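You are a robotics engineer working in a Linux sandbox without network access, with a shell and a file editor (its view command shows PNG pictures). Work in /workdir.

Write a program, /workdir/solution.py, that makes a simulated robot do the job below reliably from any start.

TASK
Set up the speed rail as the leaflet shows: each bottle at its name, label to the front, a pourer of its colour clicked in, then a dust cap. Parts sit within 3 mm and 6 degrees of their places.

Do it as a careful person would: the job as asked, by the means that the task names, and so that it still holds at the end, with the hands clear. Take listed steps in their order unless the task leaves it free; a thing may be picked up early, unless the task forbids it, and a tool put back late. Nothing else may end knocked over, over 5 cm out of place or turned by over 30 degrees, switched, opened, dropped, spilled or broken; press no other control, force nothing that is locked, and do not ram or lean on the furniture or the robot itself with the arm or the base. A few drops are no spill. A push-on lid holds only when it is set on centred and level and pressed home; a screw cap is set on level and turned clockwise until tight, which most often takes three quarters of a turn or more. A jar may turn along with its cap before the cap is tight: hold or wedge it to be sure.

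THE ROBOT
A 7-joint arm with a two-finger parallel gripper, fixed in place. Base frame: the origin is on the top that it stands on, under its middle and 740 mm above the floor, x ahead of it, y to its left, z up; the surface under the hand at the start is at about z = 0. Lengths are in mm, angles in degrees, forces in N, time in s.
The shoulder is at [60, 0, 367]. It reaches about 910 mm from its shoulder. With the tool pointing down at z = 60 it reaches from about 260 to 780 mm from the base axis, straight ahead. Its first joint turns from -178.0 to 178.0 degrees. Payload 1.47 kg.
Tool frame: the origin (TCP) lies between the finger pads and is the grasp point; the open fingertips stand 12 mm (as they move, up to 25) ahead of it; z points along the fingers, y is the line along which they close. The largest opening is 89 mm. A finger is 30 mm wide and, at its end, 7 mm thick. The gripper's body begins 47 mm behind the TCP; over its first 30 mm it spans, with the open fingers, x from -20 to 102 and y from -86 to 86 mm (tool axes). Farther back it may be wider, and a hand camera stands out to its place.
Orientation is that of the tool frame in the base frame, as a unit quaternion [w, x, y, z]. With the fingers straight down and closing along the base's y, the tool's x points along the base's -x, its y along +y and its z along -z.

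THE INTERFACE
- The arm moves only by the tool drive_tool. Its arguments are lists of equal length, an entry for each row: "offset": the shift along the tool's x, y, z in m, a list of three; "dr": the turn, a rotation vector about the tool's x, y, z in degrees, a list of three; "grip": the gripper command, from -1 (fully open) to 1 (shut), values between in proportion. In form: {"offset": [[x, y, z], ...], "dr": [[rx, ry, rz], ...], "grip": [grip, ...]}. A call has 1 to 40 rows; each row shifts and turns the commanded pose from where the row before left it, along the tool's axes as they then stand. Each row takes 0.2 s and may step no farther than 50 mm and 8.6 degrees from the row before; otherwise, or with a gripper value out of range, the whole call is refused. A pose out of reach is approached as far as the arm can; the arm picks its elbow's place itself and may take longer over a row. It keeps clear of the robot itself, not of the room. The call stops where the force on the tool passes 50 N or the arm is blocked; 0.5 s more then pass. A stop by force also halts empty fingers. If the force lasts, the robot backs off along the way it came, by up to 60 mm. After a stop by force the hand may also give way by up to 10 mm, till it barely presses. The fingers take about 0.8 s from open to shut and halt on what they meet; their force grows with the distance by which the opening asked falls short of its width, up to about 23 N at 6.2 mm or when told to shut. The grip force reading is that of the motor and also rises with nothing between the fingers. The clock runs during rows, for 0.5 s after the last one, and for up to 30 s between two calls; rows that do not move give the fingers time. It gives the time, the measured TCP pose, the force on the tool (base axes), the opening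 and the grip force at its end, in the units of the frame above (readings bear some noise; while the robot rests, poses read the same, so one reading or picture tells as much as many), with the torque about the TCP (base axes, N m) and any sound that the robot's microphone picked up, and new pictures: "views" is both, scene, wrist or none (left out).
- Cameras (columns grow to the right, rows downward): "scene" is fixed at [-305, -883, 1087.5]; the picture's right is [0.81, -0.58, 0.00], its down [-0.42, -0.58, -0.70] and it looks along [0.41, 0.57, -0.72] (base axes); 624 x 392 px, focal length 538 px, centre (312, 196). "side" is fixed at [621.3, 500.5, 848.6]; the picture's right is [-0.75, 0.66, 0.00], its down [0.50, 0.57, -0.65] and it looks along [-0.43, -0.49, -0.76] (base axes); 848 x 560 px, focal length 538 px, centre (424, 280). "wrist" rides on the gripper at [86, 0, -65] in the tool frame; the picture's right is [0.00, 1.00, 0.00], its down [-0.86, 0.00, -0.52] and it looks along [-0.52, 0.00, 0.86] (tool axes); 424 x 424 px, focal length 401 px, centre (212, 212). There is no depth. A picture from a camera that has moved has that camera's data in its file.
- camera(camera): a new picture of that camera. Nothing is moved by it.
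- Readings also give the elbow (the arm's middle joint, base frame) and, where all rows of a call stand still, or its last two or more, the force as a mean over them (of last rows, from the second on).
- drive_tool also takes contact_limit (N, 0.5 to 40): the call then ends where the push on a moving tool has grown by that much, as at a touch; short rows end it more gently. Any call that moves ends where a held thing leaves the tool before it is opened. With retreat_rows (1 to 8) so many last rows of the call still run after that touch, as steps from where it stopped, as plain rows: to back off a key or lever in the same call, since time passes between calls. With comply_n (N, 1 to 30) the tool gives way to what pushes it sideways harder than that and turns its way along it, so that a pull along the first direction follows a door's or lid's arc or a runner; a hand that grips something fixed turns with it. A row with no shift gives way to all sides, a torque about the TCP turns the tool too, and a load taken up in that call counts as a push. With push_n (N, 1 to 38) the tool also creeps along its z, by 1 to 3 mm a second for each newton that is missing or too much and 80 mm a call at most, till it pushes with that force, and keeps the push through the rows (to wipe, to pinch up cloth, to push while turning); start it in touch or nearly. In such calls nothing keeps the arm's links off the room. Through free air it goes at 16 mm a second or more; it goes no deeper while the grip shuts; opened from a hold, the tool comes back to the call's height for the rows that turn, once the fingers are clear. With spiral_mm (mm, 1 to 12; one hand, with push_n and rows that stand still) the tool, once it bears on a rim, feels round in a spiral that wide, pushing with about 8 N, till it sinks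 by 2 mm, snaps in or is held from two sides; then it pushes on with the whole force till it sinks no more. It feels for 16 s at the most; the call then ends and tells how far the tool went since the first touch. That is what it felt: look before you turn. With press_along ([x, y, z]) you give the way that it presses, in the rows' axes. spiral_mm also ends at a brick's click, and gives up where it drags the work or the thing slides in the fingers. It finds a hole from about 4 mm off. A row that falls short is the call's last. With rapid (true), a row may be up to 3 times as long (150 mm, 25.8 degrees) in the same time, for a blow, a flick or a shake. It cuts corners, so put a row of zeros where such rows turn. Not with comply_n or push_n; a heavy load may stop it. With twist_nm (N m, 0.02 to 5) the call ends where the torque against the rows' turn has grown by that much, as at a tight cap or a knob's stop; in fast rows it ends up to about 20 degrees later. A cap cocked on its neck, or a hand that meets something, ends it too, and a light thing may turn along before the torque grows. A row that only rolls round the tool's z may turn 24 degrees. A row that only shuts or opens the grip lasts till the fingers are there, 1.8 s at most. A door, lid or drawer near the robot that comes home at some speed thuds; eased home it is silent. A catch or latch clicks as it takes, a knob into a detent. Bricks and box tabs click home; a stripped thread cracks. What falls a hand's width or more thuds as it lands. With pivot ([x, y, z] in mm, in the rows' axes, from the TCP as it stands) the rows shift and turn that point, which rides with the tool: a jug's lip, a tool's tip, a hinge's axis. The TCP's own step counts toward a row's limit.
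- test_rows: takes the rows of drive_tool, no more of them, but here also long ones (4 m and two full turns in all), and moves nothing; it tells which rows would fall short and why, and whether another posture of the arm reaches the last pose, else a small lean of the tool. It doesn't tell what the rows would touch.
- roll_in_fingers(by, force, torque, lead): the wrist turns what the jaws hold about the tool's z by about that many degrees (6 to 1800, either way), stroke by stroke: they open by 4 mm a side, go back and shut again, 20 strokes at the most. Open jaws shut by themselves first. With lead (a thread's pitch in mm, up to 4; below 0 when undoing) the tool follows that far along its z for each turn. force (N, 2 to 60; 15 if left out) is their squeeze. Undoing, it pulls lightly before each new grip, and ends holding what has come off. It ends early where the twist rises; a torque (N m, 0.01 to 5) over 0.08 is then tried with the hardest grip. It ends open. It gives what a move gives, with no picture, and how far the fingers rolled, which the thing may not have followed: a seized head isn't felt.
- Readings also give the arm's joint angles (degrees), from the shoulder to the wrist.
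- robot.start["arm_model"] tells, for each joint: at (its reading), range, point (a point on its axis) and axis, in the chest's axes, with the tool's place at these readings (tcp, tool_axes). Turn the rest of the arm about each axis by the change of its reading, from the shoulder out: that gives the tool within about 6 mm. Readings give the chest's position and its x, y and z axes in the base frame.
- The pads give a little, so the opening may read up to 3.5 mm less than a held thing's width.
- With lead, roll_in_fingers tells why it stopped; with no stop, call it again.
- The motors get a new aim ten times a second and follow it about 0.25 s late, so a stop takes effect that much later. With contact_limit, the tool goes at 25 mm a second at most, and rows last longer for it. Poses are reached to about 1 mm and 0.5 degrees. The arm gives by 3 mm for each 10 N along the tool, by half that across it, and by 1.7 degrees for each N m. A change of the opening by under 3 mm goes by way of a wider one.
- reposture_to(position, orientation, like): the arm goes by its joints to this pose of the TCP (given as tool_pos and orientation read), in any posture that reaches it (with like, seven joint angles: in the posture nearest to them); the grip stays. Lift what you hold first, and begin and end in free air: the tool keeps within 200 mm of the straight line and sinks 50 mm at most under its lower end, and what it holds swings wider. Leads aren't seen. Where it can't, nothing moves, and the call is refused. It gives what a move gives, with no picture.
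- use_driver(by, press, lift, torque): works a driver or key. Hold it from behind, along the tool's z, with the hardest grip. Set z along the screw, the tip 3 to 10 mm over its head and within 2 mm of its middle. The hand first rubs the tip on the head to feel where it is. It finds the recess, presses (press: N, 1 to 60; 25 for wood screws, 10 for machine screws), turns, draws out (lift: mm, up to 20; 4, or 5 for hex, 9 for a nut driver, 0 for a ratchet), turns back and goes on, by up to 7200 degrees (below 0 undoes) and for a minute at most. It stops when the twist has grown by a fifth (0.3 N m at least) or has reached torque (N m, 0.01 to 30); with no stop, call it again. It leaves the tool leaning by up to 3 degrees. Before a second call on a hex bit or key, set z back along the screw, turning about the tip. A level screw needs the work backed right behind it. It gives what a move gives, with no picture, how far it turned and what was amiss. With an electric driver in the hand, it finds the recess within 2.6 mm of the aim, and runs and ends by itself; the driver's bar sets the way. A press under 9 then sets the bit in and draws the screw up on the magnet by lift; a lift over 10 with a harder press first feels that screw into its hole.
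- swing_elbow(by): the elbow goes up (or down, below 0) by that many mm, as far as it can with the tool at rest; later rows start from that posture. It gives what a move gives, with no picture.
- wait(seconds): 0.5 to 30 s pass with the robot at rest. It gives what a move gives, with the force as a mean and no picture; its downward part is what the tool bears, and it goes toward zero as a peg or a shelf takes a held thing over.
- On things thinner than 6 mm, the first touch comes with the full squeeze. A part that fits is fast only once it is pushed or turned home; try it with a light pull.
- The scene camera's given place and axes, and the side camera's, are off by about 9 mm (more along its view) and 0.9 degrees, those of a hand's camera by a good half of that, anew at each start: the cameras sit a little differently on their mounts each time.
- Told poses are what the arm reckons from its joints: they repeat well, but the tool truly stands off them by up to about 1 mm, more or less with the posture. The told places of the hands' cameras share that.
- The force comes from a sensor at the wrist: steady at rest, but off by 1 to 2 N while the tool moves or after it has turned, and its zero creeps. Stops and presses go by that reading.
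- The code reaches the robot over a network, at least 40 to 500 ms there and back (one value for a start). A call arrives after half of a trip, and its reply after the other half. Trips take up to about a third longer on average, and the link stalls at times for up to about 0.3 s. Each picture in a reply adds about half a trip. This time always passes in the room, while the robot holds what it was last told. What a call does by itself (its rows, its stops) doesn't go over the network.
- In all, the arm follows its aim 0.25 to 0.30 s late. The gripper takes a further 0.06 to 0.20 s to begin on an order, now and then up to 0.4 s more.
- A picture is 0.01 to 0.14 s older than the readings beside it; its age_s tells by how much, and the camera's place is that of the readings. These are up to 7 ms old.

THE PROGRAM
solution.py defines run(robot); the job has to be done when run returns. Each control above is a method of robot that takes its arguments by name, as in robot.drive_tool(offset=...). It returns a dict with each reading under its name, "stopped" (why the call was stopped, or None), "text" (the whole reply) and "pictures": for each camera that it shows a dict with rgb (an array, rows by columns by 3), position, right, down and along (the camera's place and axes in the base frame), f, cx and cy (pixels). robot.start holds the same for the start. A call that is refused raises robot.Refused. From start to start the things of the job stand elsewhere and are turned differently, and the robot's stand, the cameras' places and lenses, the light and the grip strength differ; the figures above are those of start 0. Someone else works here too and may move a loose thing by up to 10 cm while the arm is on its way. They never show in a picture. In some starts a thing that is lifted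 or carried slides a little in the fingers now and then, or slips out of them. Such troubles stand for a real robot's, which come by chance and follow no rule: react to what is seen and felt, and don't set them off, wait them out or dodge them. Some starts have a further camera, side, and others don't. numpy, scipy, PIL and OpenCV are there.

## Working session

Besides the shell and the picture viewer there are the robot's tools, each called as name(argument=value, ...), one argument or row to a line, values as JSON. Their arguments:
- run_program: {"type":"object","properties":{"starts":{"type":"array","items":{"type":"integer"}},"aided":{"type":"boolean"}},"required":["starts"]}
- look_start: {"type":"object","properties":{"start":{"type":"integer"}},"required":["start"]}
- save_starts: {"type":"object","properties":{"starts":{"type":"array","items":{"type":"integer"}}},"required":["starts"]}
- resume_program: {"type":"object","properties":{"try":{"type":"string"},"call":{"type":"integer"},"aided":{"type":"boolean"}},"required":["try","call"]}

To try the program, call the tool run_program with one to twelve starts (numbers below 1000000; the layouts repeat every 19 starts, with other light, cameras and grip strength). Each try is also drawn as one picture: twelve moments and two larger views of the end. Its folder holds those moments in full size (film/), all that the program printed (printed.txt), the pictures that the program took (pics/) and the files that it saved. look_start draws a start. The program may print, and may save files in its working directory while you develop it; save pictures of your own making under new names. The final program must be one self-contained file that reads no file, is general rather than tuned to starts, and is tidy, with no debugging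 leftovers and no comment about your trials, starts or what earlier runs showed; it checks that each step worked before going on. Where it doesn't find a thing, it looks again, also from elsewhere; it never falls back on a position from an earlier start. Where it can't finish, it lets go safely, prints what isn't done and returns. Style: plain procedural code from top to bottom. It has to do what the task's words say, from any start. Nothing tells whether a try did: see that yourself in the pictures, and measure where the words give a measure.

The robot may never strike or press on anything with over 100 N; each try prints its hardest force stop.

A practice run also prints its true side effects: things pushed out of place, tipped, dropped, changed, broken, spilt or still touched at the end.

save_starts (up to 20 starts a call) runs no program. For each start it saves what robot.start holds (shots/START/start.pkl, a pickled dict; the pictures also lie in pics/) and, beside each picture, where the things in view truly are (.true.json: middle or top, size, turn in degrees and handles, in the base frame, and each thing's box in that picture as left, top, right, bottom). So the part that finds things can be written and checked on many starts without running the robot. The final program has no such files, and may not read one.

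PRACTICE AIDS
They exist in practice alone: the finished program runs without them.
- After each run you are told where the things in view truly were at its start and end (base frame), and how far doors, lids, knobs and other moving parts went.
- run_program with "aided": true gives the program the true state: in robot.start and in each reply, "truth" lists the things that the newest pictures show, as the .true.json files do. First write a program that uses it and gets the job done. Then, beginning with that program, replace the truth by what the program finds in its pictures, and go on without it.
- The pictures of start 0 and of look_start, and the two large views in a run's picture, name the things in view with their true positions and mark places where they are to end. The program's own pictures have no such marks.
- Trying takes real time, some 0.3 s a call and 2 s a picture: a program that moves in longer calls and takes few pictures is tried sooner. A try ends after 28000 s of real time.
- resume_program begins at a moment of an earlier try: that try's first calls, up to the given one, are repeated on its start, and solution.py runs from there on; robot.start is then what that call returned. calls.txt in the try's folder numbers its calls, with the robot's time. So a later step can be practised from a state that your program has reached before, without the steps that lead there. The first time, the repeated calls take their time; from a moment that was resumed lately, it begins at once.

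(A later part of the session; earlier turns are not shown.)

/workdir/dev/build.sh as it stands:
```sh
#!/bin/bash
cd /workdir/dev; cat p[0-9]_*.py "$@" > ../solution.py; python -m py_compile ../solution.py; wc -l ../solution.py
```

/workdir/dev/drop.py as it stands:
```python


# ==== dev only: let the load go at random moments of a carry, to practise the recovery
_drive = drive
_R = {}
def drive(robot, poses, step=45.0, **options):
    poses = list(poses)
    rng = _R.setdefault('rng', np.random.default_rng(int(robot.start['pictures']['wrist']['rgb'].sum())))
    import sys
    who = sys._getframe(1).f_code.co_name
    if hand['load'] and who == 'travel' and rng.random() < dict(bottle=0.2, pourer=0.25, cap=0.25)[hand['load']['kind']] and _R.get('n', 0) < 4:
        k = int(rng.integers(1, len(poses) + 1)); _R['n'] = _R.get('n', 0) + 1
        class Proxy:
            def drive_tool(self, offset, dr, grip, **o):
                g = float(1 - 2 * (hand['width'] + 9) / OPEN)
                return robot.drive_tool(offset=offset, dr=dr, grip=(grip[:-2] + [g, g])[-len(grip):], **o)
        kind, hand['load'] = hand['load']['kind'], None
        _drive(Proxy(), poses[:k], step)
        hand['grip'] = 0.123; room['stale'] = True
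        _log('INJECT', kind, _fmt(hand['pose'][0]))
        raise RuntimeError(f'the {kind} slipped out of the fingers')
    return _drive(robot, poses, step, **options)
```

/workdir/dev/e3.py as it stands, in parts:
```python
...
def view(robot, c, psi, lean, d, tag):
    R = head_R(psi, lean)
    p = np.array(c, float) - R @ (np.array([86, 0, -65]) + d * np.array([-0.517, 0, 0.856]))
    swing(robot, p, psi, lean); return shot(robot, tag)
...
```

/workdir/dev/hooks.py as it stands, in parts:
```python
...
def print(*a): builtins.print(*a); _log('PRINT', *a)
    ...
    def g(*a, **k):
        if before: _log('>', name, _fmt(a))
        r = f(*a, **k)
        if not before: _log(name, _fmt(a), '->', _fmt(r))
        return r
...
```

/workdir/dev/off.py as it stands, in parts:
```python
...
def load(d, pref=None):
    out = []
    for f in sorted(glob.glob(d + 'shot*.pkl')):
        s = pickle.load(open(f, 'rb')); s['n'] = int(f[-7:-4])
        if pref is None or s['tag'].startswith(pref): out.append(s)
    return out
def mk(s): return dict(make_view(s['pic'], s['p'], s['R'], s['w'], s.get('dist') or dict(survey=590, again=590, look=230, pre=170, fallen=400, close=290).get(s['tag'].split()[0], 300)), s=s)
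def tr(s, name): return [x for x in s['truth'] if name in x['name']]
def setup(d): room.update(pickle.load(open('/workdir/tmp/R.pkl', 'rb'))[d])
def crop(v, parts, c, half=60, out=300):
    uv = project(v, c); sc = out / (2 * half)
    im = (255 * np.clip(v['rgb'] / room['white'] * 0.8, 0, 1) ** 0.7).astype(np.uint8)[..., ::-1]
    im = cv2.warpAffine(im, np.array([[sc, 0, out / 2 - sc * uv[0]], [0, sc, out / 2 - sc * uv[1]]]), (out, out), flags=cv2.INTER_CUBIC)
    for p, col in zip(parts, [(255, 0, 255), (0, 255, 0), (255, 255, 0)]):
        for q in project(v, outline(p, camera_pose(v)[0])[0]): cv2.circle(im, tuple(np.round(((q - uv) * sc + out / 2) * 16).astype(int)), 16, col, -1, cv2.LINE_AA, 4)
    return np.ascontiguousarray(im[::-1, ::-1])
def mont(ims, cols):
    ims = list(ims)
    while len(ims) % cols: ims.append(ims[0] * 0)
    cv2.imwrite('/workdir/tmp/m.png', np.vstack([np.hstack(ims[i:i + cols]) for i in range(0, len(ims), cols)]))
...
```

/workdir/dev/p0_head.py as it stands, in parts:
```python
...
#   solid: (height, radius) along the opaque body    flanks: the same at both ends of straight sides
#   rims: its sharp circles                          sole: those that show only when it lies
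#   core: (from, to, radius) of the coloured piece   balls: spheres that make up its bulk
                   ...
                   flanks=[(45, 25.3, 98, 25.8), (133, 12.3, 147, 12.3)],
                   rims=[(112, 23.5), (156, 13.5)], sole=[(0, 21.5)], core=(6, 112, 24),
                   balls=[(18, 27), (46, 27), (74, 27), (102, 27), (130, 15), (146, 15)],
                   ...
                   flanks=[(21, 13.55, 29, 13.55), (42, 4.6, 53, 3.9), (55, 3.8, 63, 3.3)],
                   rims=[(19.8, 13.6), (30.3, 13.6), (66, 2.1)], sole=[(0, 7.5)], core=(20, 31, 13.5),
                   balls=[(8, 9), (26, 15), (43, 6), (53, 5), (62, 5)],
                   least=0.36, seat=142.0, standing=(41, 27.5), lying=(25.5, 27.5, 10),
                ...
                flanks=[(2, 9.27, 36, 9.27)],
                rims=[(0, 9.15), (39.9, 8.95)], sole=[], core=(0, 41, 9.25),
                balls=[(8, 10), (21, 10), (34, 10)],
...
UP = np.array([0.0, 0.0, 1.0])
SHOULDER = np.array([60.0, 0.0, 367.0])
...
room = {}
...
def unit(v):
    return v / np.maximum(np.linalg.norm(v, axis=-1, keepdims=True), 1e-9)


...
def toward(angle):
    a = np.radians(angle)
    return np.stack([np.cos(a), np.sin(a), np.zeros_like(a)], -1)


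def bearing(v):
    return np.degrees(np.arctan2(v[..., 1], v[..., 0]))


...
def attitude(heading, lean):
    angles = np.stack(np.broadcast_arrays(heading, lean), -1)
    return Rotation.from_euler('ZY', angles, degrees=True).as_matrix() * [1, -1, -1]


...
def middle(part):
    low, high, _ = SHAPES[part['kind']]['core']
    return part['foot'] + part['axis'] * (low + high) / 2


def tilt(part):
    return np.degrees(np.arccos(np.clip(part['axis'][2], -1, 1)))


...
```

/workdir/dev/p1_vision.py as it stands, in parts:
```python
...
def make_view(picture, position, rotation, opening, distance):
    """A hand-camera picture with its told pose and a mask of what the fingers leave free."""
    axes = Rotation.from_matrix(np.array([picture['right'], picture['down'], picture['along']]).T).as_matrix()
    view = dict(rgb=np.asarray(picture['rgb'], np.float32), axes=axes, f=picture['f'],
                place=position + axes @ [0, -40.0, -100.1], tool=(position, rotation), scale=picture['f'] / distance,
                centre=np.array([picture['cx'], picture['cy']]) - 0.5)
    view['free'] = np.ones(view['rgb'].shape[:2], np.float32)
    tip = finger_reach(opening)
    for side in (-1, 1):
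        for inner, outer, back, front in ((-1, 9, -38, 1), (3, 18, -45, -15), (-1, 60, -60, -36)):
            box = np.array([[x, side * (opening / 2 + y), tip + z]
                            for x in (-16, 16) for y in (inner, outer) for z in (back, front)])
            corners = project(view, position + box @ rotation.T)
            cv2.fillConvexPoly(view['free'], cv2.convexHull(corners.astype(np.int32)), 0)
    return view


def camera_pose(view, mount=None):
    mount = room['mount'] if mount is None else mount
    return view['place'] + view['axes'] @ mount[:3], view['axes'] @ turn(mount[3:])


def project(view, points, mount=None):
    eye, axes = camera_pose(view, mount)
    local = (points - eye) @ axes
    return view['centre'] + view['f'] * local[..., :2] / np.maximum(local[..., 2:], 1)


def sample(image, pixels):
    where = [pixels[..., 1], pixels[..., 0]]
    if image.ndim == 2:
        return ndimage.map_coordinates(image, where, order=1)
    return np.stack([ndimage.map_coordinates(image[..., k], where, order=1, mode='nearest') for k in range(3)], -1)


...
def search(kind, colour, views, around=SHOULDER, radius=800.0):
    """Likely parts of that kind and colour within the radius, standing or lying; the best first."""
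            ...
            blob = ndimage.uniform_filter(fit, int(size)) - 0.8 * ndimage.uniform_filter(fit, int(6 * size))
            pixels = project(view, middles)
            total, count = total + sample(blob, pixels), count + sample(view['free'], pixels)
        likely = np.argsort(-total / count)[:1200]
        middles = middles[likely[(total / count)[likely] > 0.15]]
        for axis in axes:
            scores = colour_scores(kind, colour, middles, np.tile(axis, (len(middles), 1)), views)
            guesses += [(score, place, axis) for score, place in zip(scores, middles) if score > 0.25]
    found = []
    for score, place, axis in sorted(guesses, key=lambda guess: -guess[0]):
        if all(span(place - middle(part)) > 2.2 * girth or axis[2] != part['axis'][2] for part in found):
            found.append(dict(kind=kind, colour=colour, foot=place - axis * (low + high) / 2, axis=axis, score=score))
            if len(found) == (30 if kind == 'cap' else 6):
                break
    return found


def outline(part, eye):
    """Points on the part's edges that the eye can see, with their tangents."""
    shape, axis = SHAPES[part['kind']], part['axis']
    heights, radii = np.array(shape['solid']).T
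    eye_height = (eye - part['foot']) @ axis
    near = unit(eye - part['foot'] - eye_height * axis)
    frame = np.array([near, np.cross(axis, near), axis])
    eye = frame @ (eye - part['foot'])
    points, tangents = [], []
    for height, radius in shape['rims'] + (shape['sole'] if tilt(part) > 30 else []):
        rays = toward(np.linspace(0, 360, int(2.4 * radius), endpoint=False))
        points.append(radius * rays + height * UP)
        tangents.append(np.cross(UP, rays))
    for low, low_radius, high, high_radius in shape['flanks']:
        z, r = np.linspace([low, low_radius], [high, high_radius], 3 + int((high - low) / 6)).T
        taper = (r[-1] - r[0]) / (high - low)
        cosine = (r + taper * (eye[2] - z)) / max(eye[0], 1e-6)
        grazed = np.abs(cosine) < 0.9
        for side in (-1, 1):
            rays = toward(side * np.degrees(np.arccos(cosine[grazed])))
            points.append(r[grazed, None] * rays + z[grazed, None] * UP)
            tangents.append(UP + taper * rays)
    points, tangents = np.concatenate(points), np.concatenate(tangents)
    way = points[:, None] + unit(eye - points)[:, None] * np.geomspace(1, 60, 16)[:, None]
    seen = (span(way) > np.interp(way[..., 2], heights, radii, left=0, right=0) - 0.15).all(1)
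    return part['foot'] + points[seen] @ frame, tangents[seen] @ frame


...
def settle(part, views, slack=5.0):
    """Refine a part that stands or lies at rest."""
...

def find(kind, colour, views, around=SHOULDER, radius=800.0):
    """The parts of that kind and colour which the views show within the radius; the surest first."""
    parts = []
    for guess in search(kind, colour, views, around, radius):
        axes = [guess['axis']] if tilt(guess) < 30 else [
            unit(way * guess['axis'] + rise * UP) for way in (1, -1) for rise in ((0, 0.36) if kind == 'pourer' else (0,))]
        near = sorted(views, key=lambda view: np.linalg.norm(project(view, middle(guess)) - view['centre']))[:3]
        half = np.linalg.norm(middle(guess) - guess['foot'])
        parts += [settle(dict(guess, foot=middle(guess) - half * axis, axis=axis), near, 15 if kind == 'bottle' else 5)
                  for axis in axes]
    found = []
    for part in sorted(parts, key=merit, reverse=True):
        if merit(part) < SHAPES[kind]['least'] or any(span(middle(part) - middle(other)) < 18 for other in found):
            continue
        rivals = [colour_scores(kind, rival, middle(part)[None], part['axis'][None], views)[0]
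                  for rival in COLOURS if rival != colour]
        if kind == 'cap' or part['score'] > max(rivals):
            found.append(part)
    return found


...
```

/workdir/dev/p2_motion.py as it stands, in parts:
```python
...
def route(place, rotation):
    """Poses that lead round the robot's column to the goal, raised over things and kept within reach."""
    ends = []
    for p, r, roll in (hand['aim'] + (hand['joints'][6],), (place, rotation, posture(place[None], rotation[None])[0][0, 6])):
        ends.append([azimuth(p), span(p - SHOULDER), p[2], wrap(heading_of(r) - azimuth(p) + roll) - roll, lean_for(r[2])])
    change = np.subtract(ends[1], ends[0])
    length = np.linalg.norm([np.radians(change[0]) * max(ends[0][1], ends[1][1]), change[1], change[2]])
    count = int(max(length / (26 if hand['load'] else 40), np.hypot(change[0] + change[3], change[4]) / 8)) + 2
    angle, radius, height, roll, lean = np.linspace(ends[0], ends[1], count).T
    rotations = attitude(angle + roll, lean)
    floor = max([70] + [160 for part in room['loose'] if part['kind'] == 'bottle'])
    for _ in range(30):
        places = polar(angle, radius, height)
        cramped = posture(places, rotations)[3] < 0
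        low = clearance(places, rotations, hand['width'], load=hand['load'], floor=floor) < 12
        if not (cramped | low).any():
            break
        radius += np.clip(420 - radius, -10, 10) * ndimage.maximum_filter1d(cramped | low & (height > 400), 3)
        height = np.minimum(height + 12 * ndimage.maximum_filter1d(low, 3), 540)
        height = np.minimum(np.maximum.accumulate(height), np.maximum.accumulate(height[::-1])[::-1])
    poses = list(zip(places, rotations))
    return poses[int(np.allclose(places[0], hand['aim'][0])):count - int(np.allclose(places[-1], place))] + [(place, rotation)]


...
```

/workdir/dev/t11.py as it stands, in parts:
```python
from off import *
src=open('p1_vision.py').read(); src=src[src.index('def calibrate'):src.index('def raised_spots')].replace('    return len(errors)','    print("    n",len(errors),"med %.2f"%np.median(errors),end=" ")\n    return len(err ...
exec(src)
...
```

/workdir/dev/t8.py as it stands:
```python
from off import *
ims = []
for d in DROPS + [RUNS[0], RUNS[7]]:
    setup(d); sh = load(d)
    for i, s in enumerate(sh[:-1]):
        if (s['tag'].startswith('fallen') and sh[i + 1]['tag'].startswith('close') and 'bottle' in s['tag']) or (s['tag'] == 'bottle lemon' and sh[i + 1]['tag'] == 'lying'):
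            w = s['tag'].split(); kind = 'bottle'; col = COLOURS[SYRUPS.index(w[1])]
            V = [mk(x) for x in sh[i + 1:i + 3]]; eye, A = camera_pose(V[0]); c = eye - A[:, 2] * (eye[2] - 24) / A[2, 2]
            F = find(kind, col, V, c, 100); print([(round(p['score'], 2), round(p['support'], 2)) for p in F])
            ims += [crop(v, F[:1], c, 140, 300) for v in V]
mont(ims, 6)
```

```bash
cd /workdir; L=runs/013_start19/log.txt; n=$(grep -n "cola pourer: the pourer slipped" $L | cut -d: -f1); sed -n "$((n-4)),\$p" $L | grep -v "fit_part \[, cap" | cut -c1-250 | awk '/cap/&&!/pourer/{next}{print}' | head -90
```

```text
  578 c288 locate [, pourer, 0] -> [brown pourer [223.3, -506.4, 4.9] t0 b0 s0.75/0.83, [v72, v73]]
  578 c288 plan_transfer [brown pourer [223.3, -506.4, 4.9] t0 b0 s0.75/0.83, 0, None] -> [[[223.3, -506.4, 45.9], h-96/l18], 27.5, 2.3]
  582 c291   refine pick_up [v74] brown pourer [223.2, -506.5, 4.9] t0 b0 s0.77/0.91 moved [-0.1, -0.0, -0.0]
  594 c295   ! [394.1, -140.3, 169.8] off 276.8 [-34, 7, 8, 134, 5, 54, 15] [-1.6, -0.6, 0.9] w 0.0 stopped in row 22: the held thing left the tool; the commanded pose is thud 
  594 c295 PRINT cola pourer: the pourer slipped out of the fingers
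  597 c297 > survey [, 0]
  603 c301   CROSS False [[-95.1, -41.5, -2.1, 130.9, -1.8, 62.7, 1.3], [186.5, -347.7, 520.0], h-70/l-28, [-95.1, -41.5, -2.1, 130.9, -1.8, 62.7, 1.3]]
  620 c315 parts [brown pourer [372.5, -180.0, 12.7] t88 b113 s0.91/0.84, green pourer [343.8, -490.0, 1.6] t0 b0 s0.87/0.89, blue pourer [284.1, -497.7, 1.7] t0 b0 s0.86/0.89, yellow pourer [314.8, 340.6, 4.7] t0 b0 s0.90/0.93, black cap [383.8, 300
  642 c320 locate [, pourer, 0] -> [brown pourer [374.1, -179.6, 12.4] t87 b119 s0.84/0.68, [v83, v84]]
  642 c320 plan_transfer [brown pourer [374.1, -179.6, 12.4] t87 b119 s0.84/0.68, 0, None] -> None
  642 c320 plan_rearranging [brown pourer [374.1, -179.6, 12.4] t87 b119 s0.84/0.68] -> [[[360.7, -155.2, 32.5], h-61/l22], 27.5, 0.0, False]
  647 c323   refine pick_up [v85] brown pourer [372.8, -178.9, 12.4] t87 b119 s0.00/0.06 moved [-1.3, 0.7, 0.0]
  647 c323 PRINT cola pourer: the pourer is no longer where it was
  657 c330 > survey [, 0]
  662 c333   CROSS False [[-95.5, -41.4, -1.7, 130.9, -1.6, 62.4, 1.6], [186.5, -347.7, 520.0], h-70/l-28, [-95.5, -41.4, -1.7, 130.9, -1.6, 62.4, 1.6]]
  678 c347 parts [brown pourer [398.9, -255.2, 12.3] t87 b72 s0.92/0.85, green pourer [343.8, -489.9, 2.2] t0 b0 s0.87/0.88, blue pourer [284.1, -497.7, 2.1] t0 b0 s0.85/0.90, yellow pourer [314.9, 340.3, 4.0] t0 b0 s0.90/0.92, black cap [383.9, 300.
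  701 c352 locate [, pourer, 0] -> [brown pourer [398.5, -256.2, 13.2] t88 b72 s0.85/0.83, [v96, v97]]
  701 c352 plan_transfer [brown pourer [398.5, -256.2, 13.2] t88 b72 s0.85/0.83, 0, None] -> None
  701 c352 plan_rearranging [brown pourer [398.5, -256.2, 13.2] t88 b72 s0.85/0.83] -> [[[407.1, -230.0, 33.0], h72/l-25], 27.5, 0.0, False]
  710 c355   refine pick_up [v98] brown pourer [398.8, -257.2, 13.2] t88 b72 s0.75/0.85 moved [0.3, -1.1, -0.0]
  717 c358 > set_down [, False]
  726 c360   ! [139.1, -438.0, 33.9] off 8.8 [-95, 35, 8, 125, 42, 30, -137] [0.2, -0.1, 0.5] w 27.2 stopped in row 15: the force on the tool changed by as much as was ask  
  729 c362 let_go [] -> brown pourer [112.0, -442.9, 14.6] t88 b10 s0.86/0.82
  736 c367 locate [, pourer, 0] -> [brown pourer [111.7, -443.4, 14.9] t90 b10 s0.85/0.82, [v99, v100]]
  736 c367 plan_transfer [brown pourer [111.7, -443.4, 14.9] t90 b10 s0.85/0.82, 0, None] -> [[[135.6, -439.2, 34.0], h-170/l-27], 27.5, 2.3]
  741 c370   refine pick_up [v101] brown pourer [111.8, -443.6, 14.9] t90 b10 s0.86/0.77 moved [0.1, -0.2, -0.0]
  758 c376   refine hover [v102] brown pourer [244.7, 81.2, 172.3] t0 b-160 s0.00/0.96 moved [-1.1, -0.3, 0.1]
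  758 c376   refine hover [v102] brown bottle [244.9, 80.8, 6.0] t0 b0 s0.00/0.78 moved [1.1, -1.0, 0.0]
  763 c379   ! [265.2, 81.5, 174.5] off 2.2 [35, 25, -24, 127, 14, 93, -2] [0.0, -0.2, -0.2] w 27.2 stopped in row 6: the force on the tool changed by as much as was aske  
  763 c379 lower_to [, 7, 4] -> True
  765 c380   ! [264.8, 81.6, 167.1] off 3.7 [35, 26, -23, 127, 15, 92, -3] [-0.4, 0.5, -2.4] w 27.2 stopped in row 6: the force on the tool changed by as much as was aske snap 
  768 c382 let_go [] -> brown pourer [245.2, 80.7, 142.7] t0 b157 s0.00/0.96
  768 c383   refine is_seated [v103] brown pourer [244.9, 80.8, 142.6] t0 b0 s0.84/0.94 moved [-0.0, 0.1, 0.6]
  768 c383 is_seated [, brown pourer [244.9, 80.8, 142.0] t0 b0 s0.00/0.96, 0] -> True
  768 c383 > fit_part [, pourer, 3]
  780 c390 locate [, pourer, 3] -> [green pourer [341.9, -489.6, 3.2] t0 b0 s0.69/0.90, [v104, v105]]
  780 c390 plan_transfer [green pourer [341.9, -489.6, 3.2] t0 b0 s0.69/0.90, 3, None] -> [[[341.9, -489.6, 44.2], h-66/l18], 27.5, 2.3]
  785 c393   refine pick_up [v106] green pourer [342.6, -489.8, 3.2] t0 b0 s0.78/0.93 moved [0.6, -0.2, 0.0]
  798 c399   refine hover [v107] green pourer [254.7, -135.0, 173.5] t0 b-146 s0.00/0.93 moved [0.2, -0.0, 0.2]
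  798 c399   refine hover [v107] green bottle [254.9, -134.4, 6.0] t0 b0 s0.72/0.87 moved [0.9, -0.2, 0.0]
  802 c402 lower_to [, 7, 4] -> True
  804 c403   ! [255.5, -134.4, 184.5] off 5.2 [-33, -18, 7, 159, -8, 54, -23] [0.3, -0.1, -4.8] w 27.5 stopped in row 6: the force on the tool changed by as much as was aske snap 
  808 c405   ! [254.7, -134.4, 241.9] off 2.5 [-32, -27, 6, 155, -6, 67, -26] [0.3, -0.2, -0.4] w 43.2   
  808 c405 let_go [] -> green pourer [254.7, -134.4, 143.7] t0 b-16 s0.00/0.93
  808 c406   refine is_seated [v108] green pourer [255.0, -134.3, 142.2] t0 b0 s0.50/0.90 moved [0.1, 0.0, 0.2]
  808 c406 is_seated [, green pourer [254.9, -134.4, 142.0] t0 b0 s0.00/0.93, 3] -> True
  808 c406 > fit_part [, pourer, 4]
  819 c413 locate [, pourer, 4] -> [blue pourer [283.4, -497.9, 4.3] t0 b0 s0.76/0.96, [v109, v110]]
  819 c413 plan_transfer [blue pourer [283.4, -497.9, 4.3] t0 b0 s0.76/0.96, 4, None] -> [[[283.4, -497.9, 45.3], h-66/l18], 27.5, 2.3]
  824 c416   refine pick_up [v111] blue pourer [282.6, -498.4, 4.4] t0 b0 s0.76/0.95 moved [-0.8, -0.5, 0.0]
  835 c422   refine hover [v112] blue pourer [257.6, -207.7, 172.3] t0 b64 s0.00/0.88 moved [-0.2, -0.3, -0.5]
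  835 c422   refine hover [v112] blue bottle [258.5, -207.6, 6.0] t0 b0 s0.63/0.89 moved [0.5, -0.7, -0.0]
  840 c425 lower_to [, 7, 4] -> True
  842 c426   ! [259.9, -207.4, 184.1] off 4.0 [-43, -9, 4, 152, -14, 51, -30] [0.3, -0.4, -2.3] w 27.5 stopped in row 5: the force on the tool changed by as much as was aske snap 
  845 c428 let_go [] -> blue pourer [259.3, -207.9, 142.7] t0 b71 s0.00/0.88
  845 c429   refine is_seated [v113] blue pourer [258.5, -207.5, 142.7] t0 b0 s0.63/0.84 moved [0.1, 0.1, 0.7]
  845 c429 is_seated [, blue pourer [258.5, -207.6, 142.0] t0 b0 s0.00/0.88, 4] -> True
  845 c429 > fit_part [, pourer, 5]
  857 c436 locate [, pourer, 5] -> [yellow pourer [315.7, 340.2, 3.0] t0 b0 s0.66/0.90, [v114, v115]]
  857 c436 plan_transfer [yellow pourer [315.7, 340.2, 3.0] t0 b0 s0.66/0.90, 5, None] -> [[[315.7, 340.2, 44.0], h66/l18], 27.5, 2.3]
  862 c439   refine pick_up [v116] yellow pourer [316.0, 340.3, 3.0] t0 b0 s0.79/0.83 moved [0.3, 0.1, 0.0]
  872 c443   ! [447.2, 39.1, 205.4] off 371.9 [32, 7, -22, 128, -6, 60, -24] [0.4, -1.5, 0.9] w 0.0 stopped in row 17: the held thing left the tool; the commanded pose is thud 
  872 c443 PRINT lemon pourer: the pourer slipped out of the fingers
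  874 c444   ! [446.4, 41.3, 204.3] off 2.6 [32, 7, -22, 128, -6, 60, -24] [-0.3, -0.1, 0.5] w 29.9   
  875 c445 > survey [, 0]
  892 c459   CROSS False [[-40.7, -41.4, -0.8, 130.7, -0.8, 62.9, 0.8], [186.5, -347.7, 520.0], h-70/l-28, [-40.7, -41.4, -0.8, 130.7, -0.8, 62.9, 0.8]]
  898 c463 parts [yellow pourer [420.0, 113.0, 4.1] t66 b-119 s0.87/0.67, black cap [383.9, 299.9, 12.7] t0 b0 s0.86/0.96, black cap [325.1, 288.4, 12.8] t0 b0 s0.85/0.93, black cap [278.9, 295.6, 13.5] t0 b0 s0.83/0.94, black cap [245.5, -575.1, 12.
  916 c468 locate [, pourer, 5] -> [yellow pourer [421.0, 113.9, 5.6] t69 b-120 s0.89/0.74, [v125, v126]]
  916 c468 plan_transfer [yellow pourer [421.0, 113.9, 5.6] t69 b-120 s0.89/0.74, 5, None] -> None
  916 c468 plan_rearranging [yellow pourer [421.0, 113.9, 5.6] t69 b-120 s0.89/0.74] -> [[[394.8, 68.3, 44.2], h60/l22], 9, 0.0, False]
  922 c471   refine pick_up [v127] yellow pourer [420.5, 113.3, 5.6] t69 b-120 s0.87/0.75 moved [-0.5, -0.6, 0.0]
  928 c474 > set_down [, False]
  938 c476   ! [345.1, 435.8, 43.4] off 5.5 [46, 42, 18, 109, -54, 44, -44] [-0.1, 0.0, 0.1] w 8.3 stopped in row 17: the force on the tool changed by as much as was ask  
  941 c478 let_go [] -> yellow pourer [299.4, 462.3, 5.5] t70 b-30 s0.92/0.78
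  949 c483 locate [, pourer, 5] -> [yellow pourer [348.9, 442.4, 14.2] t90 b158 s0.88/0.66, [v128, v129]]
  949 c483 plan_transfer [yellow pourer [348.9, 442.4, 14.2] t90 b158 s0.88/0.66, 5, None] -> [[[326.4, 451.6, 33.0], h-22/l-27], 27.5, 2.3]
  954 c486   refine pick_up [v130] yellow pourer [348.7, 442.1, 14.2] t90 b158 s0.86/0.62 moved [-0.2, -0.3, -0.0]
  970 c490   ! [452.7, -147.6, 528.9] off 70.8 [-10, 41, -14, 24, -6, 152, -25] [-0.9, -0.7, 2.6] w 27.5   REACH
  970 c490 > straighten_arm []
  971 c491   ! [452.6, -147.4, 529.7] off 94.4 [-10, 42, -14, 23, -6, 152, -25] [-0.9, -0.6, 2.6] w 27.5   REACH
  978 c495   refine hover [v131] yellow pourer [262.0, -279.6, 172.6] t0 b-105 s0.00/0.92 moved [2.4, -0.1, -0.5]
  978 c495   refine hover [v131] yellow bottle [259.4, -279.2, 6.0] t0 b0 s0.00/0.82 moved [0.3, 0.4, 0.0]
  983 c498   ! [277.5, -278.6, 174.9] off 2.1 [-25, 35, -6, 108, -27, 94, -21] [0.0, 0.3, 1.4] w 27.5 stopped in row 6: the force on the tool changed by as much as was aske  
  983 c498 lower_to [, 7, 4] -> True
  985 c499   ! [277.7, -278.6, 174.9] off 11.8 [-25, 35, -6, 108, -27, 94, -21] [0.2, 0.2, 1.9] w 27.5 stopped in row 4: the force on the tool changed by as much as was aske  
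  986 c500   ! [277.7, -278.4, 174.7] off 13.6 [-25, 36, -6, 108, -27, 94, -21] [0.8, 0.7, 2.7] w 27.5 stopped in row 5: the force on the tool changed by as much as was aske  
  989 c501   ! [278.1, -278.5, 168.1] off 9.6 [-24, 37, -6, 107, -27, 94, -20] [1.3, 4.2, 29.0] w 27.2   
  991 c502   ! [276.1, -278.4, 187.0] off 10.0 [-24, 33, -7, 109, -27, 95, -22] [-0.3, -0.2, -4.5] w 27.2   
  992 c504   refine hover [v132] yellow pourer [259.3, -279.4, 178.4] t1 b10 s0.00/0.93 moved [0.6, 0.0, 5.6]
  992 c504   refine hover [v132] yellow bottle [259.8, -279.5, 6.0] t0 b0 s0.00/0.32 moved [0.4, -0.3, -0.0]
```

```bash
cd /workdir; L=runs/013_start19/log.txt; awk '$1>=992 && $1<=1130' $L | cut -c1-210; python dev/shots.py 013_start19 5 0.66 128 129 130 131 132 133 134 135 136 137
```

```text
  992 c504   refine hover [v132] yellow pourer [259.3, -279.4, 178.4] t1 b10 s0.00/0.93 moved [0.6, 0.0, 5.6]
  992 c504   refine hover [v132] yellow bottle [259.8, -279.5, 6.0] t0 b0 s0.00/0.32 moved [0.4, -0.3, -0.0]
  997 c507   ! [275.5, -278.1, 169.2] off 1.1 [-24, 35, -7, 109, -27, 93, -21] [-0.1, -0.3, -4.0] w 27.2 stopped in row 6: the force on the tool changed by as much as was aske  
  997 c507 lower_to [, 7, 4] -> True
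  999 c508   ! [277.1, -278.0, 168.7] off 11.2 [-24, 36, -7, 108, -27, 93, -21] [-0.3, 0.4, -3.5] w 27.2 stopped in row 4: the force on the tool changed by as much as was aske  
 1000 c509   ! [276.4, -277.8, 168.9] off 13.3 [-24, 36, -7, 108, -27, 93, -21] [0.2, 0.0, -3.6] w 27.2 stopped in row 5: the force on the tool changed by as much as was aske  
 1003 c510   ! [276.8, -278.2, 169.1] off 16.1 [-24, 36, -7, 108, -27, 93, -21] [0.6, 0.5, 0.0] w 27.2 stopped in row 7: the force on the tool changed by as much as was aske  
 1005 c513   refine hover [v133] yellow pourer [258.7, -279.0, 172.2] t0 b179 s0.00/0.81 moved [-0.0, -0.1, 0.1]
 1005 c513   refine hover [v133] yellow bottle [259.7, -280.6, 6.0] t0 b0 s0.00/0.31 moved [0.3, -1.4, -0.0]
 1010 c516   ! [275.4, -278.2, 169.5] off 1.7 [-24, 35, -7, 109, -27, 92, -21] [0.2, 0.2, -4.1] w 27.2 stopped in row 7: the force on the tool changed by as much as was aske  
 1010 c516 lower_to [, 7, 4] -> True
 1012 c517   ! [275.8, -278.3, 169.3] off 11.6 [-24, 35, -7, 109, -27, 92, -21] [0.4, 0.0, -4.1] w 27.2 stopped in row 4: the force on the tool changed by as much as was aske  
 1014 c518   ! [276.8, -278.1, 169.2] off 13.6 [-24, 35, -7, 109, -27, 92, -21] [-0.2, 0.3, -3.5] w 27.2 stopped in row 5: the force on the tool changed by as much as was aske  
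 1016 c519   ! [277.2, -277.9, 169.1] off 15.9 [-24, 35, -7, 109, -27, 93, -21] [0.4, 0.2, -1.6] w 27.2 stopped in row 8: the force on the tool changed by as much as was aske  
 1018 c520 PRINT lemon pourer: the pourer does not go in
 1019 c521 > set_down [, True]
 1024 c522   ! [275.6, -278.1, 169.2] off 114.8 [-24, 35, -8, 109, -26, 92, -21] [0.1, 0.2, -4.1] w 27.2 stopped in row 19: the force on the tool changed by as much as was ask  
 1027 c524 > survey [, 0]
 1033 c528   CROSS False [[-95.6, -41.5, -1.7, 130.9, -1.5, 62.6, 1.5], [186.5, -347.7, 520.0], h-70/l-28, [-95.6, -41.5, -1.7, 130.9, -1.5, 62.6, 1.5]]
 1050 c542 parts [black cap [324.7, 288.8, 11.9] t0 b0 s0.86/0.93, black cap [383.7, 300.4, 11.8] t0 b0 s0.85/0.95, black cap [245.9, -575.3, 11.9] t0 b0 s0.80/0.96, black cap [278.4, 296.0, 12.9] t0 b0 s0.82/0
 1050 c542 > survey [, 1]
 1076 c558 parts [black cap [278.9, 295.4, 12.3] t0 b0 s0.84/0.96, black cap [325.1, 288.3, 12.4] t0 b0 s0.83/0.96, black cap [294.6, -551.0, 1.0] t0 b0 s0.79/0.98, black cap [384.2, 299.8, 12.8] t0 b0 s0.81/0.
 1076 c558 > survey [, 2]
 1085 c560   CROSS False [[-110.2, -36.6, 0.2, 142.8, 0.2, 31.5, -0.3], [121.2, -435.7, 480.0], h-82/l-42, [-110.2, -36.6, 0.2, 142.8, 0.2, 31.5, -0.3]]
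 1101 c574 parts [black cap [279.0, 295.5, 11.6] t0 b0 s0.85/0.94, black cap [325.3, 288.3, 12.3] t0 b0 s0.86/0.91, black cap [384.2, 299.8, 11.4] t0 b0 s0.87/0.88, black cap [245.8, -575.2, 12.0] t0 b0 s0.79/0
 1101 c574 locate [, pourer, 5] -> [None, []]
 1101 c574 PRINT No pourer for lemon is to be seen.
 1101 c574 > fit_part [, cap, 1]
 1114 c580 locate [, cap, 1] -> [black cap [279.4, 295.5, 12.5] t0 b0 s0.80/0.98, [v158, v159]]
 1114 c580 plan_transfer [black cap [279.4, 295.5, 12.5] t0 b0 s0.80/0.98, 1, None] -> [[[279.4, 295.5, 55.5], h24/l18], 18.5, 2.3]
 1119 c583   refine pick_up [v160] black cap [279.8, 295.9, 12.5] t0 b0 s0.74/0.96 moved [0.3, 0.4, -0.0]
```

View /workdir/tmp/m.png

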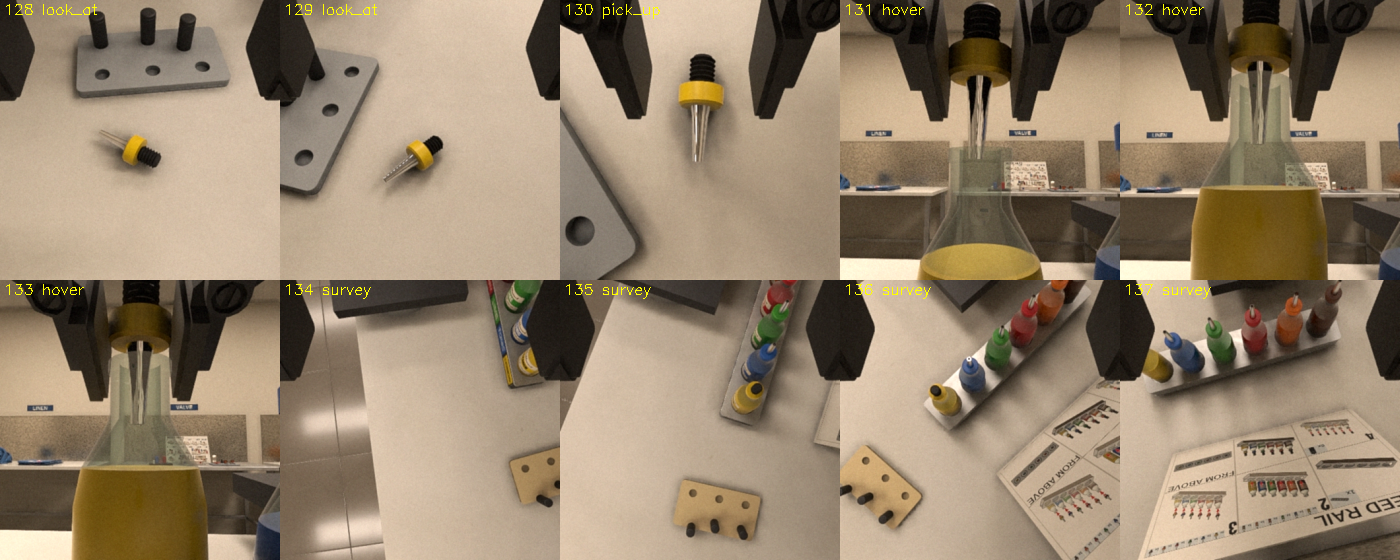

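```bash
cd /workdir/dev; python - <<'E'
s=open('p1_vision.py').read()
a=s.index('def find(kind'); b=s.index("    found = []\n    for part in sorted(parts")
s=s[:a]+'''def cork_first(pourer, views):
    """A lying pourer's axis, turned so that it runs from the black cork to the spout."""
    side = unit(np.cross(pourer['axis'], UP))
    patch = np.array([z * pourer['axis'] + y * side for z in range(12, 24, 2) for y in (-5, -4, 4, 5)])
    ahead, behind = [sum(sample(view['rgb'], project(view, middle(pourer) + way * patch)).mean() for view in views)
                     for way in (1, -1)]
    return pourer['axis'] * (1 if behind < ahead else -1)


def find(kind, colour, views, around=SHOULDER, radius=800.0):
    """The parts of that kind and colour which the views show within the radius; the surest first."""
    parts = []
    for guess in search(kind, colour, views, around, radius):
        near = sorted(views, key=lambda view: np.linalg.norm(project(view, middle(guess)) - view['centre']))[:3]
        axes, half = [guess['axis']], np.linalg.norm(middle(guess) - guess['foot'])
        if tilt(guess) > 30 and kind == 'bottle':
            axes.append(-guess['axis'])
        if tilt(guess) > 30 and kind == 'pourer':
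            axes = [unit(cork_first(guess, near) + rise * UP) for rise in (-0.3, 0, 0.36)]
        parts += [settle(dict(guess, foot=middle(guess) - half * axis, axis=axis), near, 15 if kind == 'bottle' else 5)
                  for axis in axes]
'''+s[b:]
open('p1_vision.py','w').write(s)
s=open('p2_motion.py').read()
s=s.replace("    rotations = attitude(angle + roll, lean)\n    floor","    rotations = attitude(angle + roll, np.minimum(lean, 28) if length > 120 else lean)\n    floor")
open('p2_motion.py','w').write(s)
E
cat > t19.py <<'E'
from off import *
ims=[]
for d in DROPS:
    setup(d); sh = load(d)
    for i, s in enumerate(sh):
        if s['tag'].startswith('fallen') and sh[i + 1]['tag'].startswith('close') and 'pourer' in s['tag']:
            col = s['tag'].split()[1]
            V = [mk(x) for x in sh[i + 1:i + 3]]; eye, A = camera_pose(V[0]); c = eye - A[:, 2] * (eye[2] - 12) / A[2, 2]
            F = find('pourer', col, V, c, 40); t=tr(sh[i+2],col+' pourer')[0]
            print([(round(p['score'],2),round(p['support'],2),int(tilt(p))) for p in F], t['tilt'],t['centre'], [(int(tilt(g)),int(bearing(g['axis']))) for g in search('pourer',col,V,c,40)])
            ims+=[crop(v,F[:1],c,70,220) for v in V]
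sh=load('/workdir/runs/013_start19/'); room.update(sh[-1]['room'])
for n,col in ((83,'brown'),(96,'brown'),(99,'brown'),(125,'yellow'),(128,'yellow')):
    V=[mk(x) for x in sh[n-1:n+1]]; t=tr(sh[n],col+' pourer'); eye, A = camera_pose(V[0]); c = eye - A[:, 2] * (eye[2] - 12) / A[2, 2]
    F = find('pourer', col, V, c, 40); print([(round(p['score'],2),round(p['support'],2),int(tilt(p)),int(bearing(p['axis']))) for p in F], [(x['tilt'],x['centre']) for x in t], [(int(tilt(g)),int(bearing(g['axis']))) for g in search('pourer',col,V,c,40)])
    ims+=[crop(v,F[:1],c,70,220) for v in V]
mont(ims,6)
E
python t19.py | sed 's/np.float32//g'
```

```text
[((0.9), (0.85), 88)] 89 [418.0, -90.0, 14.0] [(90, 150), (0, 0)]
[((0.9), (0.67), 90)] 90 [238.0, 447.0, 14.0] [(90, 70), (0, 0)]
[((0.84), (0.71), 89)] 90 [344.0, -51.0, 14.0] [(90, 100), (0, 0)]
[((0.87), (0.75), 106)] 90 [56.0, 512.0, 14.0] [(90, 0), (0, 0)]
[((0.91), (0.71), 88)] 90 [196.0, 244.0, 14.0] [(90, 70), (0, 0), (0, 0), (90, 170)]
[((0.88), (0.87), 88)] 90 [355.0, -32.0, 14.0] [(90, 10), (0, 0)]
[((0.83), (0.89), 72)] 70 [348.0, 75.0, 18.0] [(90, 10), (0, 0)]
[((0.83), (0.73), 105)] 90 [319.0, 151.0, 14.0] [(90, 119), (0, 0)]
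[((0.86), (0.88), 68)] 70 [53.0, 360.0, 18.0] [(90, 90), (0, 0)]
[((0.91), (0.86), 88)] 90 [306.0, 359.0, 14.0] [(90, 50), (0, 0)]
[((0.84), (0.69), 86, 118)] [(90, [360.0, -151.0, 14.0])] [(90, 119), (0, 0)]
[((0.85), (0.83), 88, 71)] [(90, [409.0, -225.0, 14.0])] [(90, 80), (0, 0)]
[((0.86), (0.8), 91, 10)] [(90, [145.0, -437.0, 14.0])] [(90, 10), (0, 0)]
[((0.87), (0.77), 68, -117)] [] [(90, 70), (0, 0)]
[((0.89), (0.85), 89, -25)] [] [(90, 150), (0, 0)]
```

View /workdir/tmp/m.png

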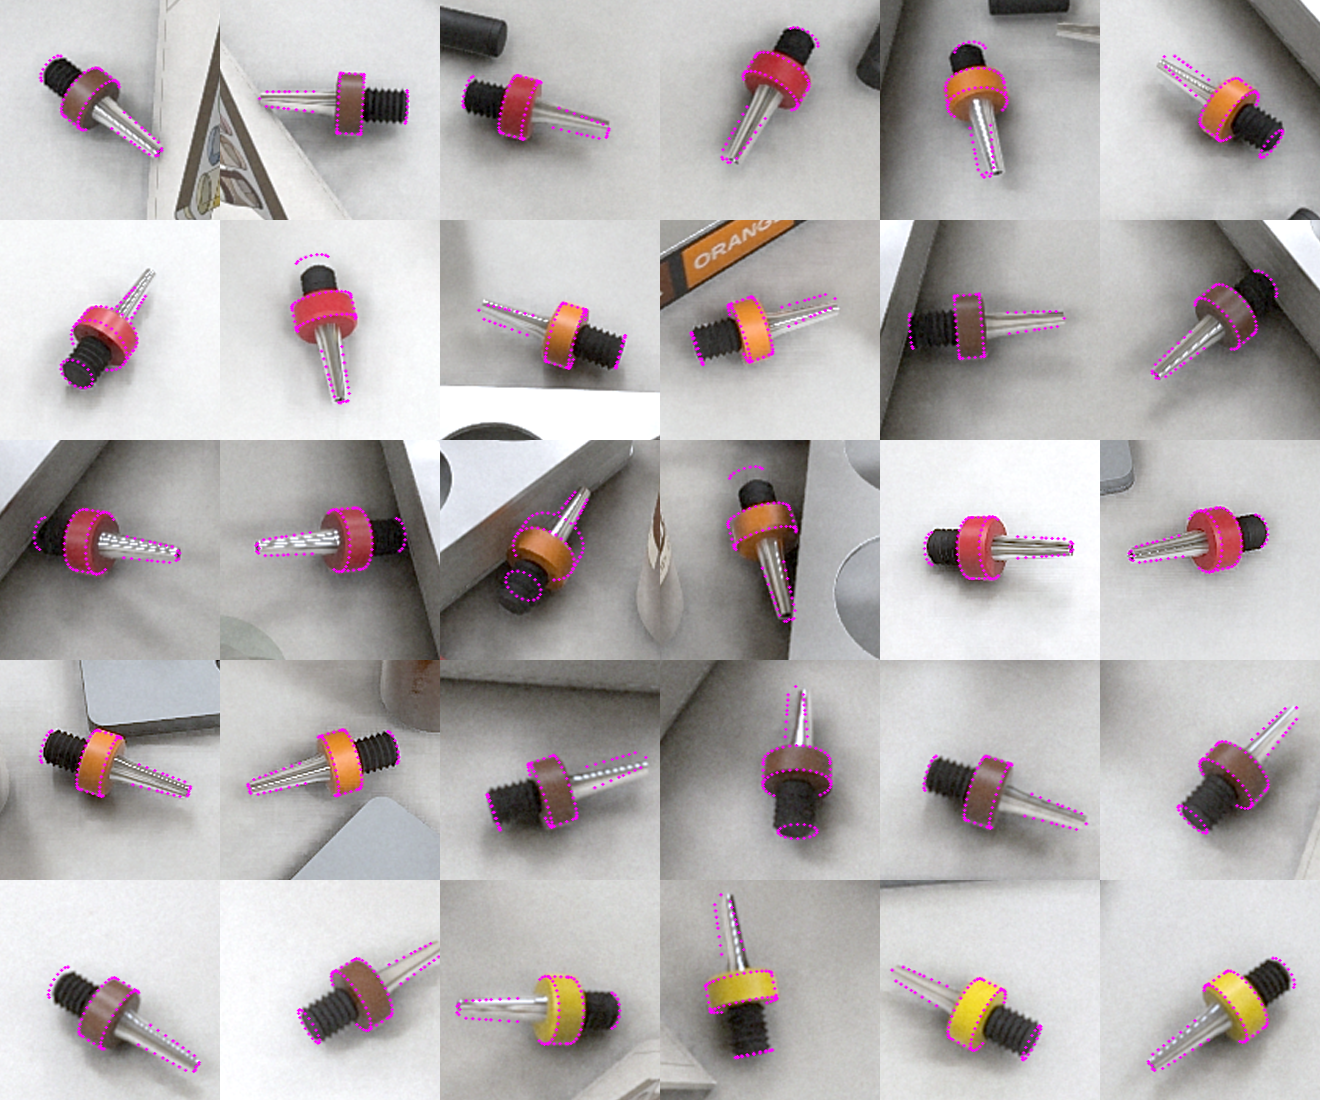

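```bash
cd /workdir/dev; python - <<'E'
s=open('p1_vision.py').read()
s=s.replace("axes = [unit(cork_first(guess, near) + rise * UP) for rise in (-0.3, 0, 0.36)]","axes = [unit(toward(spout_bearing(guess, near) + skew) + rise * UP) for rise in (0, 0.36) for skew in (-8, 0, 8)]")
s=s.replace('''def cork_first(pourer, views):
    """A lying pourer's axis, turned so that it runs from the black cork to the spout."""''','''def spout_bearing(pourer, views):
    """The way that a lying pourer points, from its black cork to its spout."""''')
s=s.replace("return pourer['axis'] * (1 if behind < ahead else -1)","return bearing(pourer['axis']) + 180 * (ahead < behind)")
s=s.replace("in shape['flanks']:","in shape['flanks'] + (shape['shank'] if tilt(part) > 30 else []):")
open('p1_vision.py','w').write(s)
s=open('p0_head.py').read()
s=s.replace("sole=[(0, 21.5)],","sole=[(0, 21.5)], shank=[(10, 24.8, 40, 25.2)],").replace("sole=[(0, 7.5)], core=(20, 31, 13.5),\n                   balls","sole=[(0.3, 7.5)], shank=[(2, 7.8, 9, 8), (11, 8, 18, 8.2)],\n                   core=(20, 31, 13.5), balls").replace("sole=[],","sole=[], shank=[],")
s=s.replace("sole: those that show only when it lies","sole, shank: rims and flanks that show only when it lies")
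open('p0_head.py','w').write(s)
E
python t19.py | sed 's/np.float32//g' | cut -c1-60; python t8.py | tail -12 | cut -c1-200; python t19.py >/dev/null; ./build.sh hooks.py drop.py
```

```text
[((0.9), (0.82), 89)] 89 [418.0, -90.0, 14.0] [(90, 150), (0
[((0.9), (0.81), 87)] 90 [238.0, 447.0, 14.0] [(90, 70), (0,
[((0.84), (0.91), 88)] 90 [344.0, -51.0, 14.0] [(90, 100), (
[((0.86), (0.91), 88)] 90 [56.0, 512.0, 14.0] [(90, 0), (0, 
[((0.91), (0.66), 88)] 90 [196.0, 244.0, 14.0] [(90, 70), (0
[((0.88), (0.85), 88)] 90 [355.0, -32.0, 14.0] [(90, 10), (0
[((0.82), (0.88), 71)] 70 [348.0, 75.0, 18.0] [(90, 10), (0,
[((0.84), (0.68), 69)] 90 [319.0, 151.0, 14.0] [(90, 119), (
[((0.86), (0.91), 68)] 70 [53.0, 360.0, 18.0] [(90, 90), (0,
[((0.91), (0.89), 89)] 90 [306.0, 359.0, 14.0] [(90, 50), (0
[((0.89), (0.8), 89, 113)] [(90, [360.0, -151.0, 14.0])] [(9
[((0.85), (0.83), 88, 72)] [(90, [409.0, -225.0, 14.0])] [(9
[((0.85), (0.79), 91, 10)] [(90, [145.0, -437.0, 14.0])] [(9
[((0.88), (0.77), 69, -118)] [] [(90, 70), (0, 0)]
[((0.89), (0.83), 89, -25)] [] [(90, 150), (0, 0)]
[(np.float32(0.78), np.float32(0.83))]
[(np.float32(0.92), np.float32(0.86))]
[(np.float32(0.83), np.float32(0.86))]
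[(np.float32(0.87), np.float32(0.89))]
[(np.float32(0.88), np.float32(0.88))]
[(np.float32(0.84), np.float32(0.84))]
[(np.float32(0.87), np.float32(0.45))]
[(np.float32(0.93), np.float32(0.89))]
[(np.float32(0.87), np.float32(0.76))]
1343 ../solution.py
```

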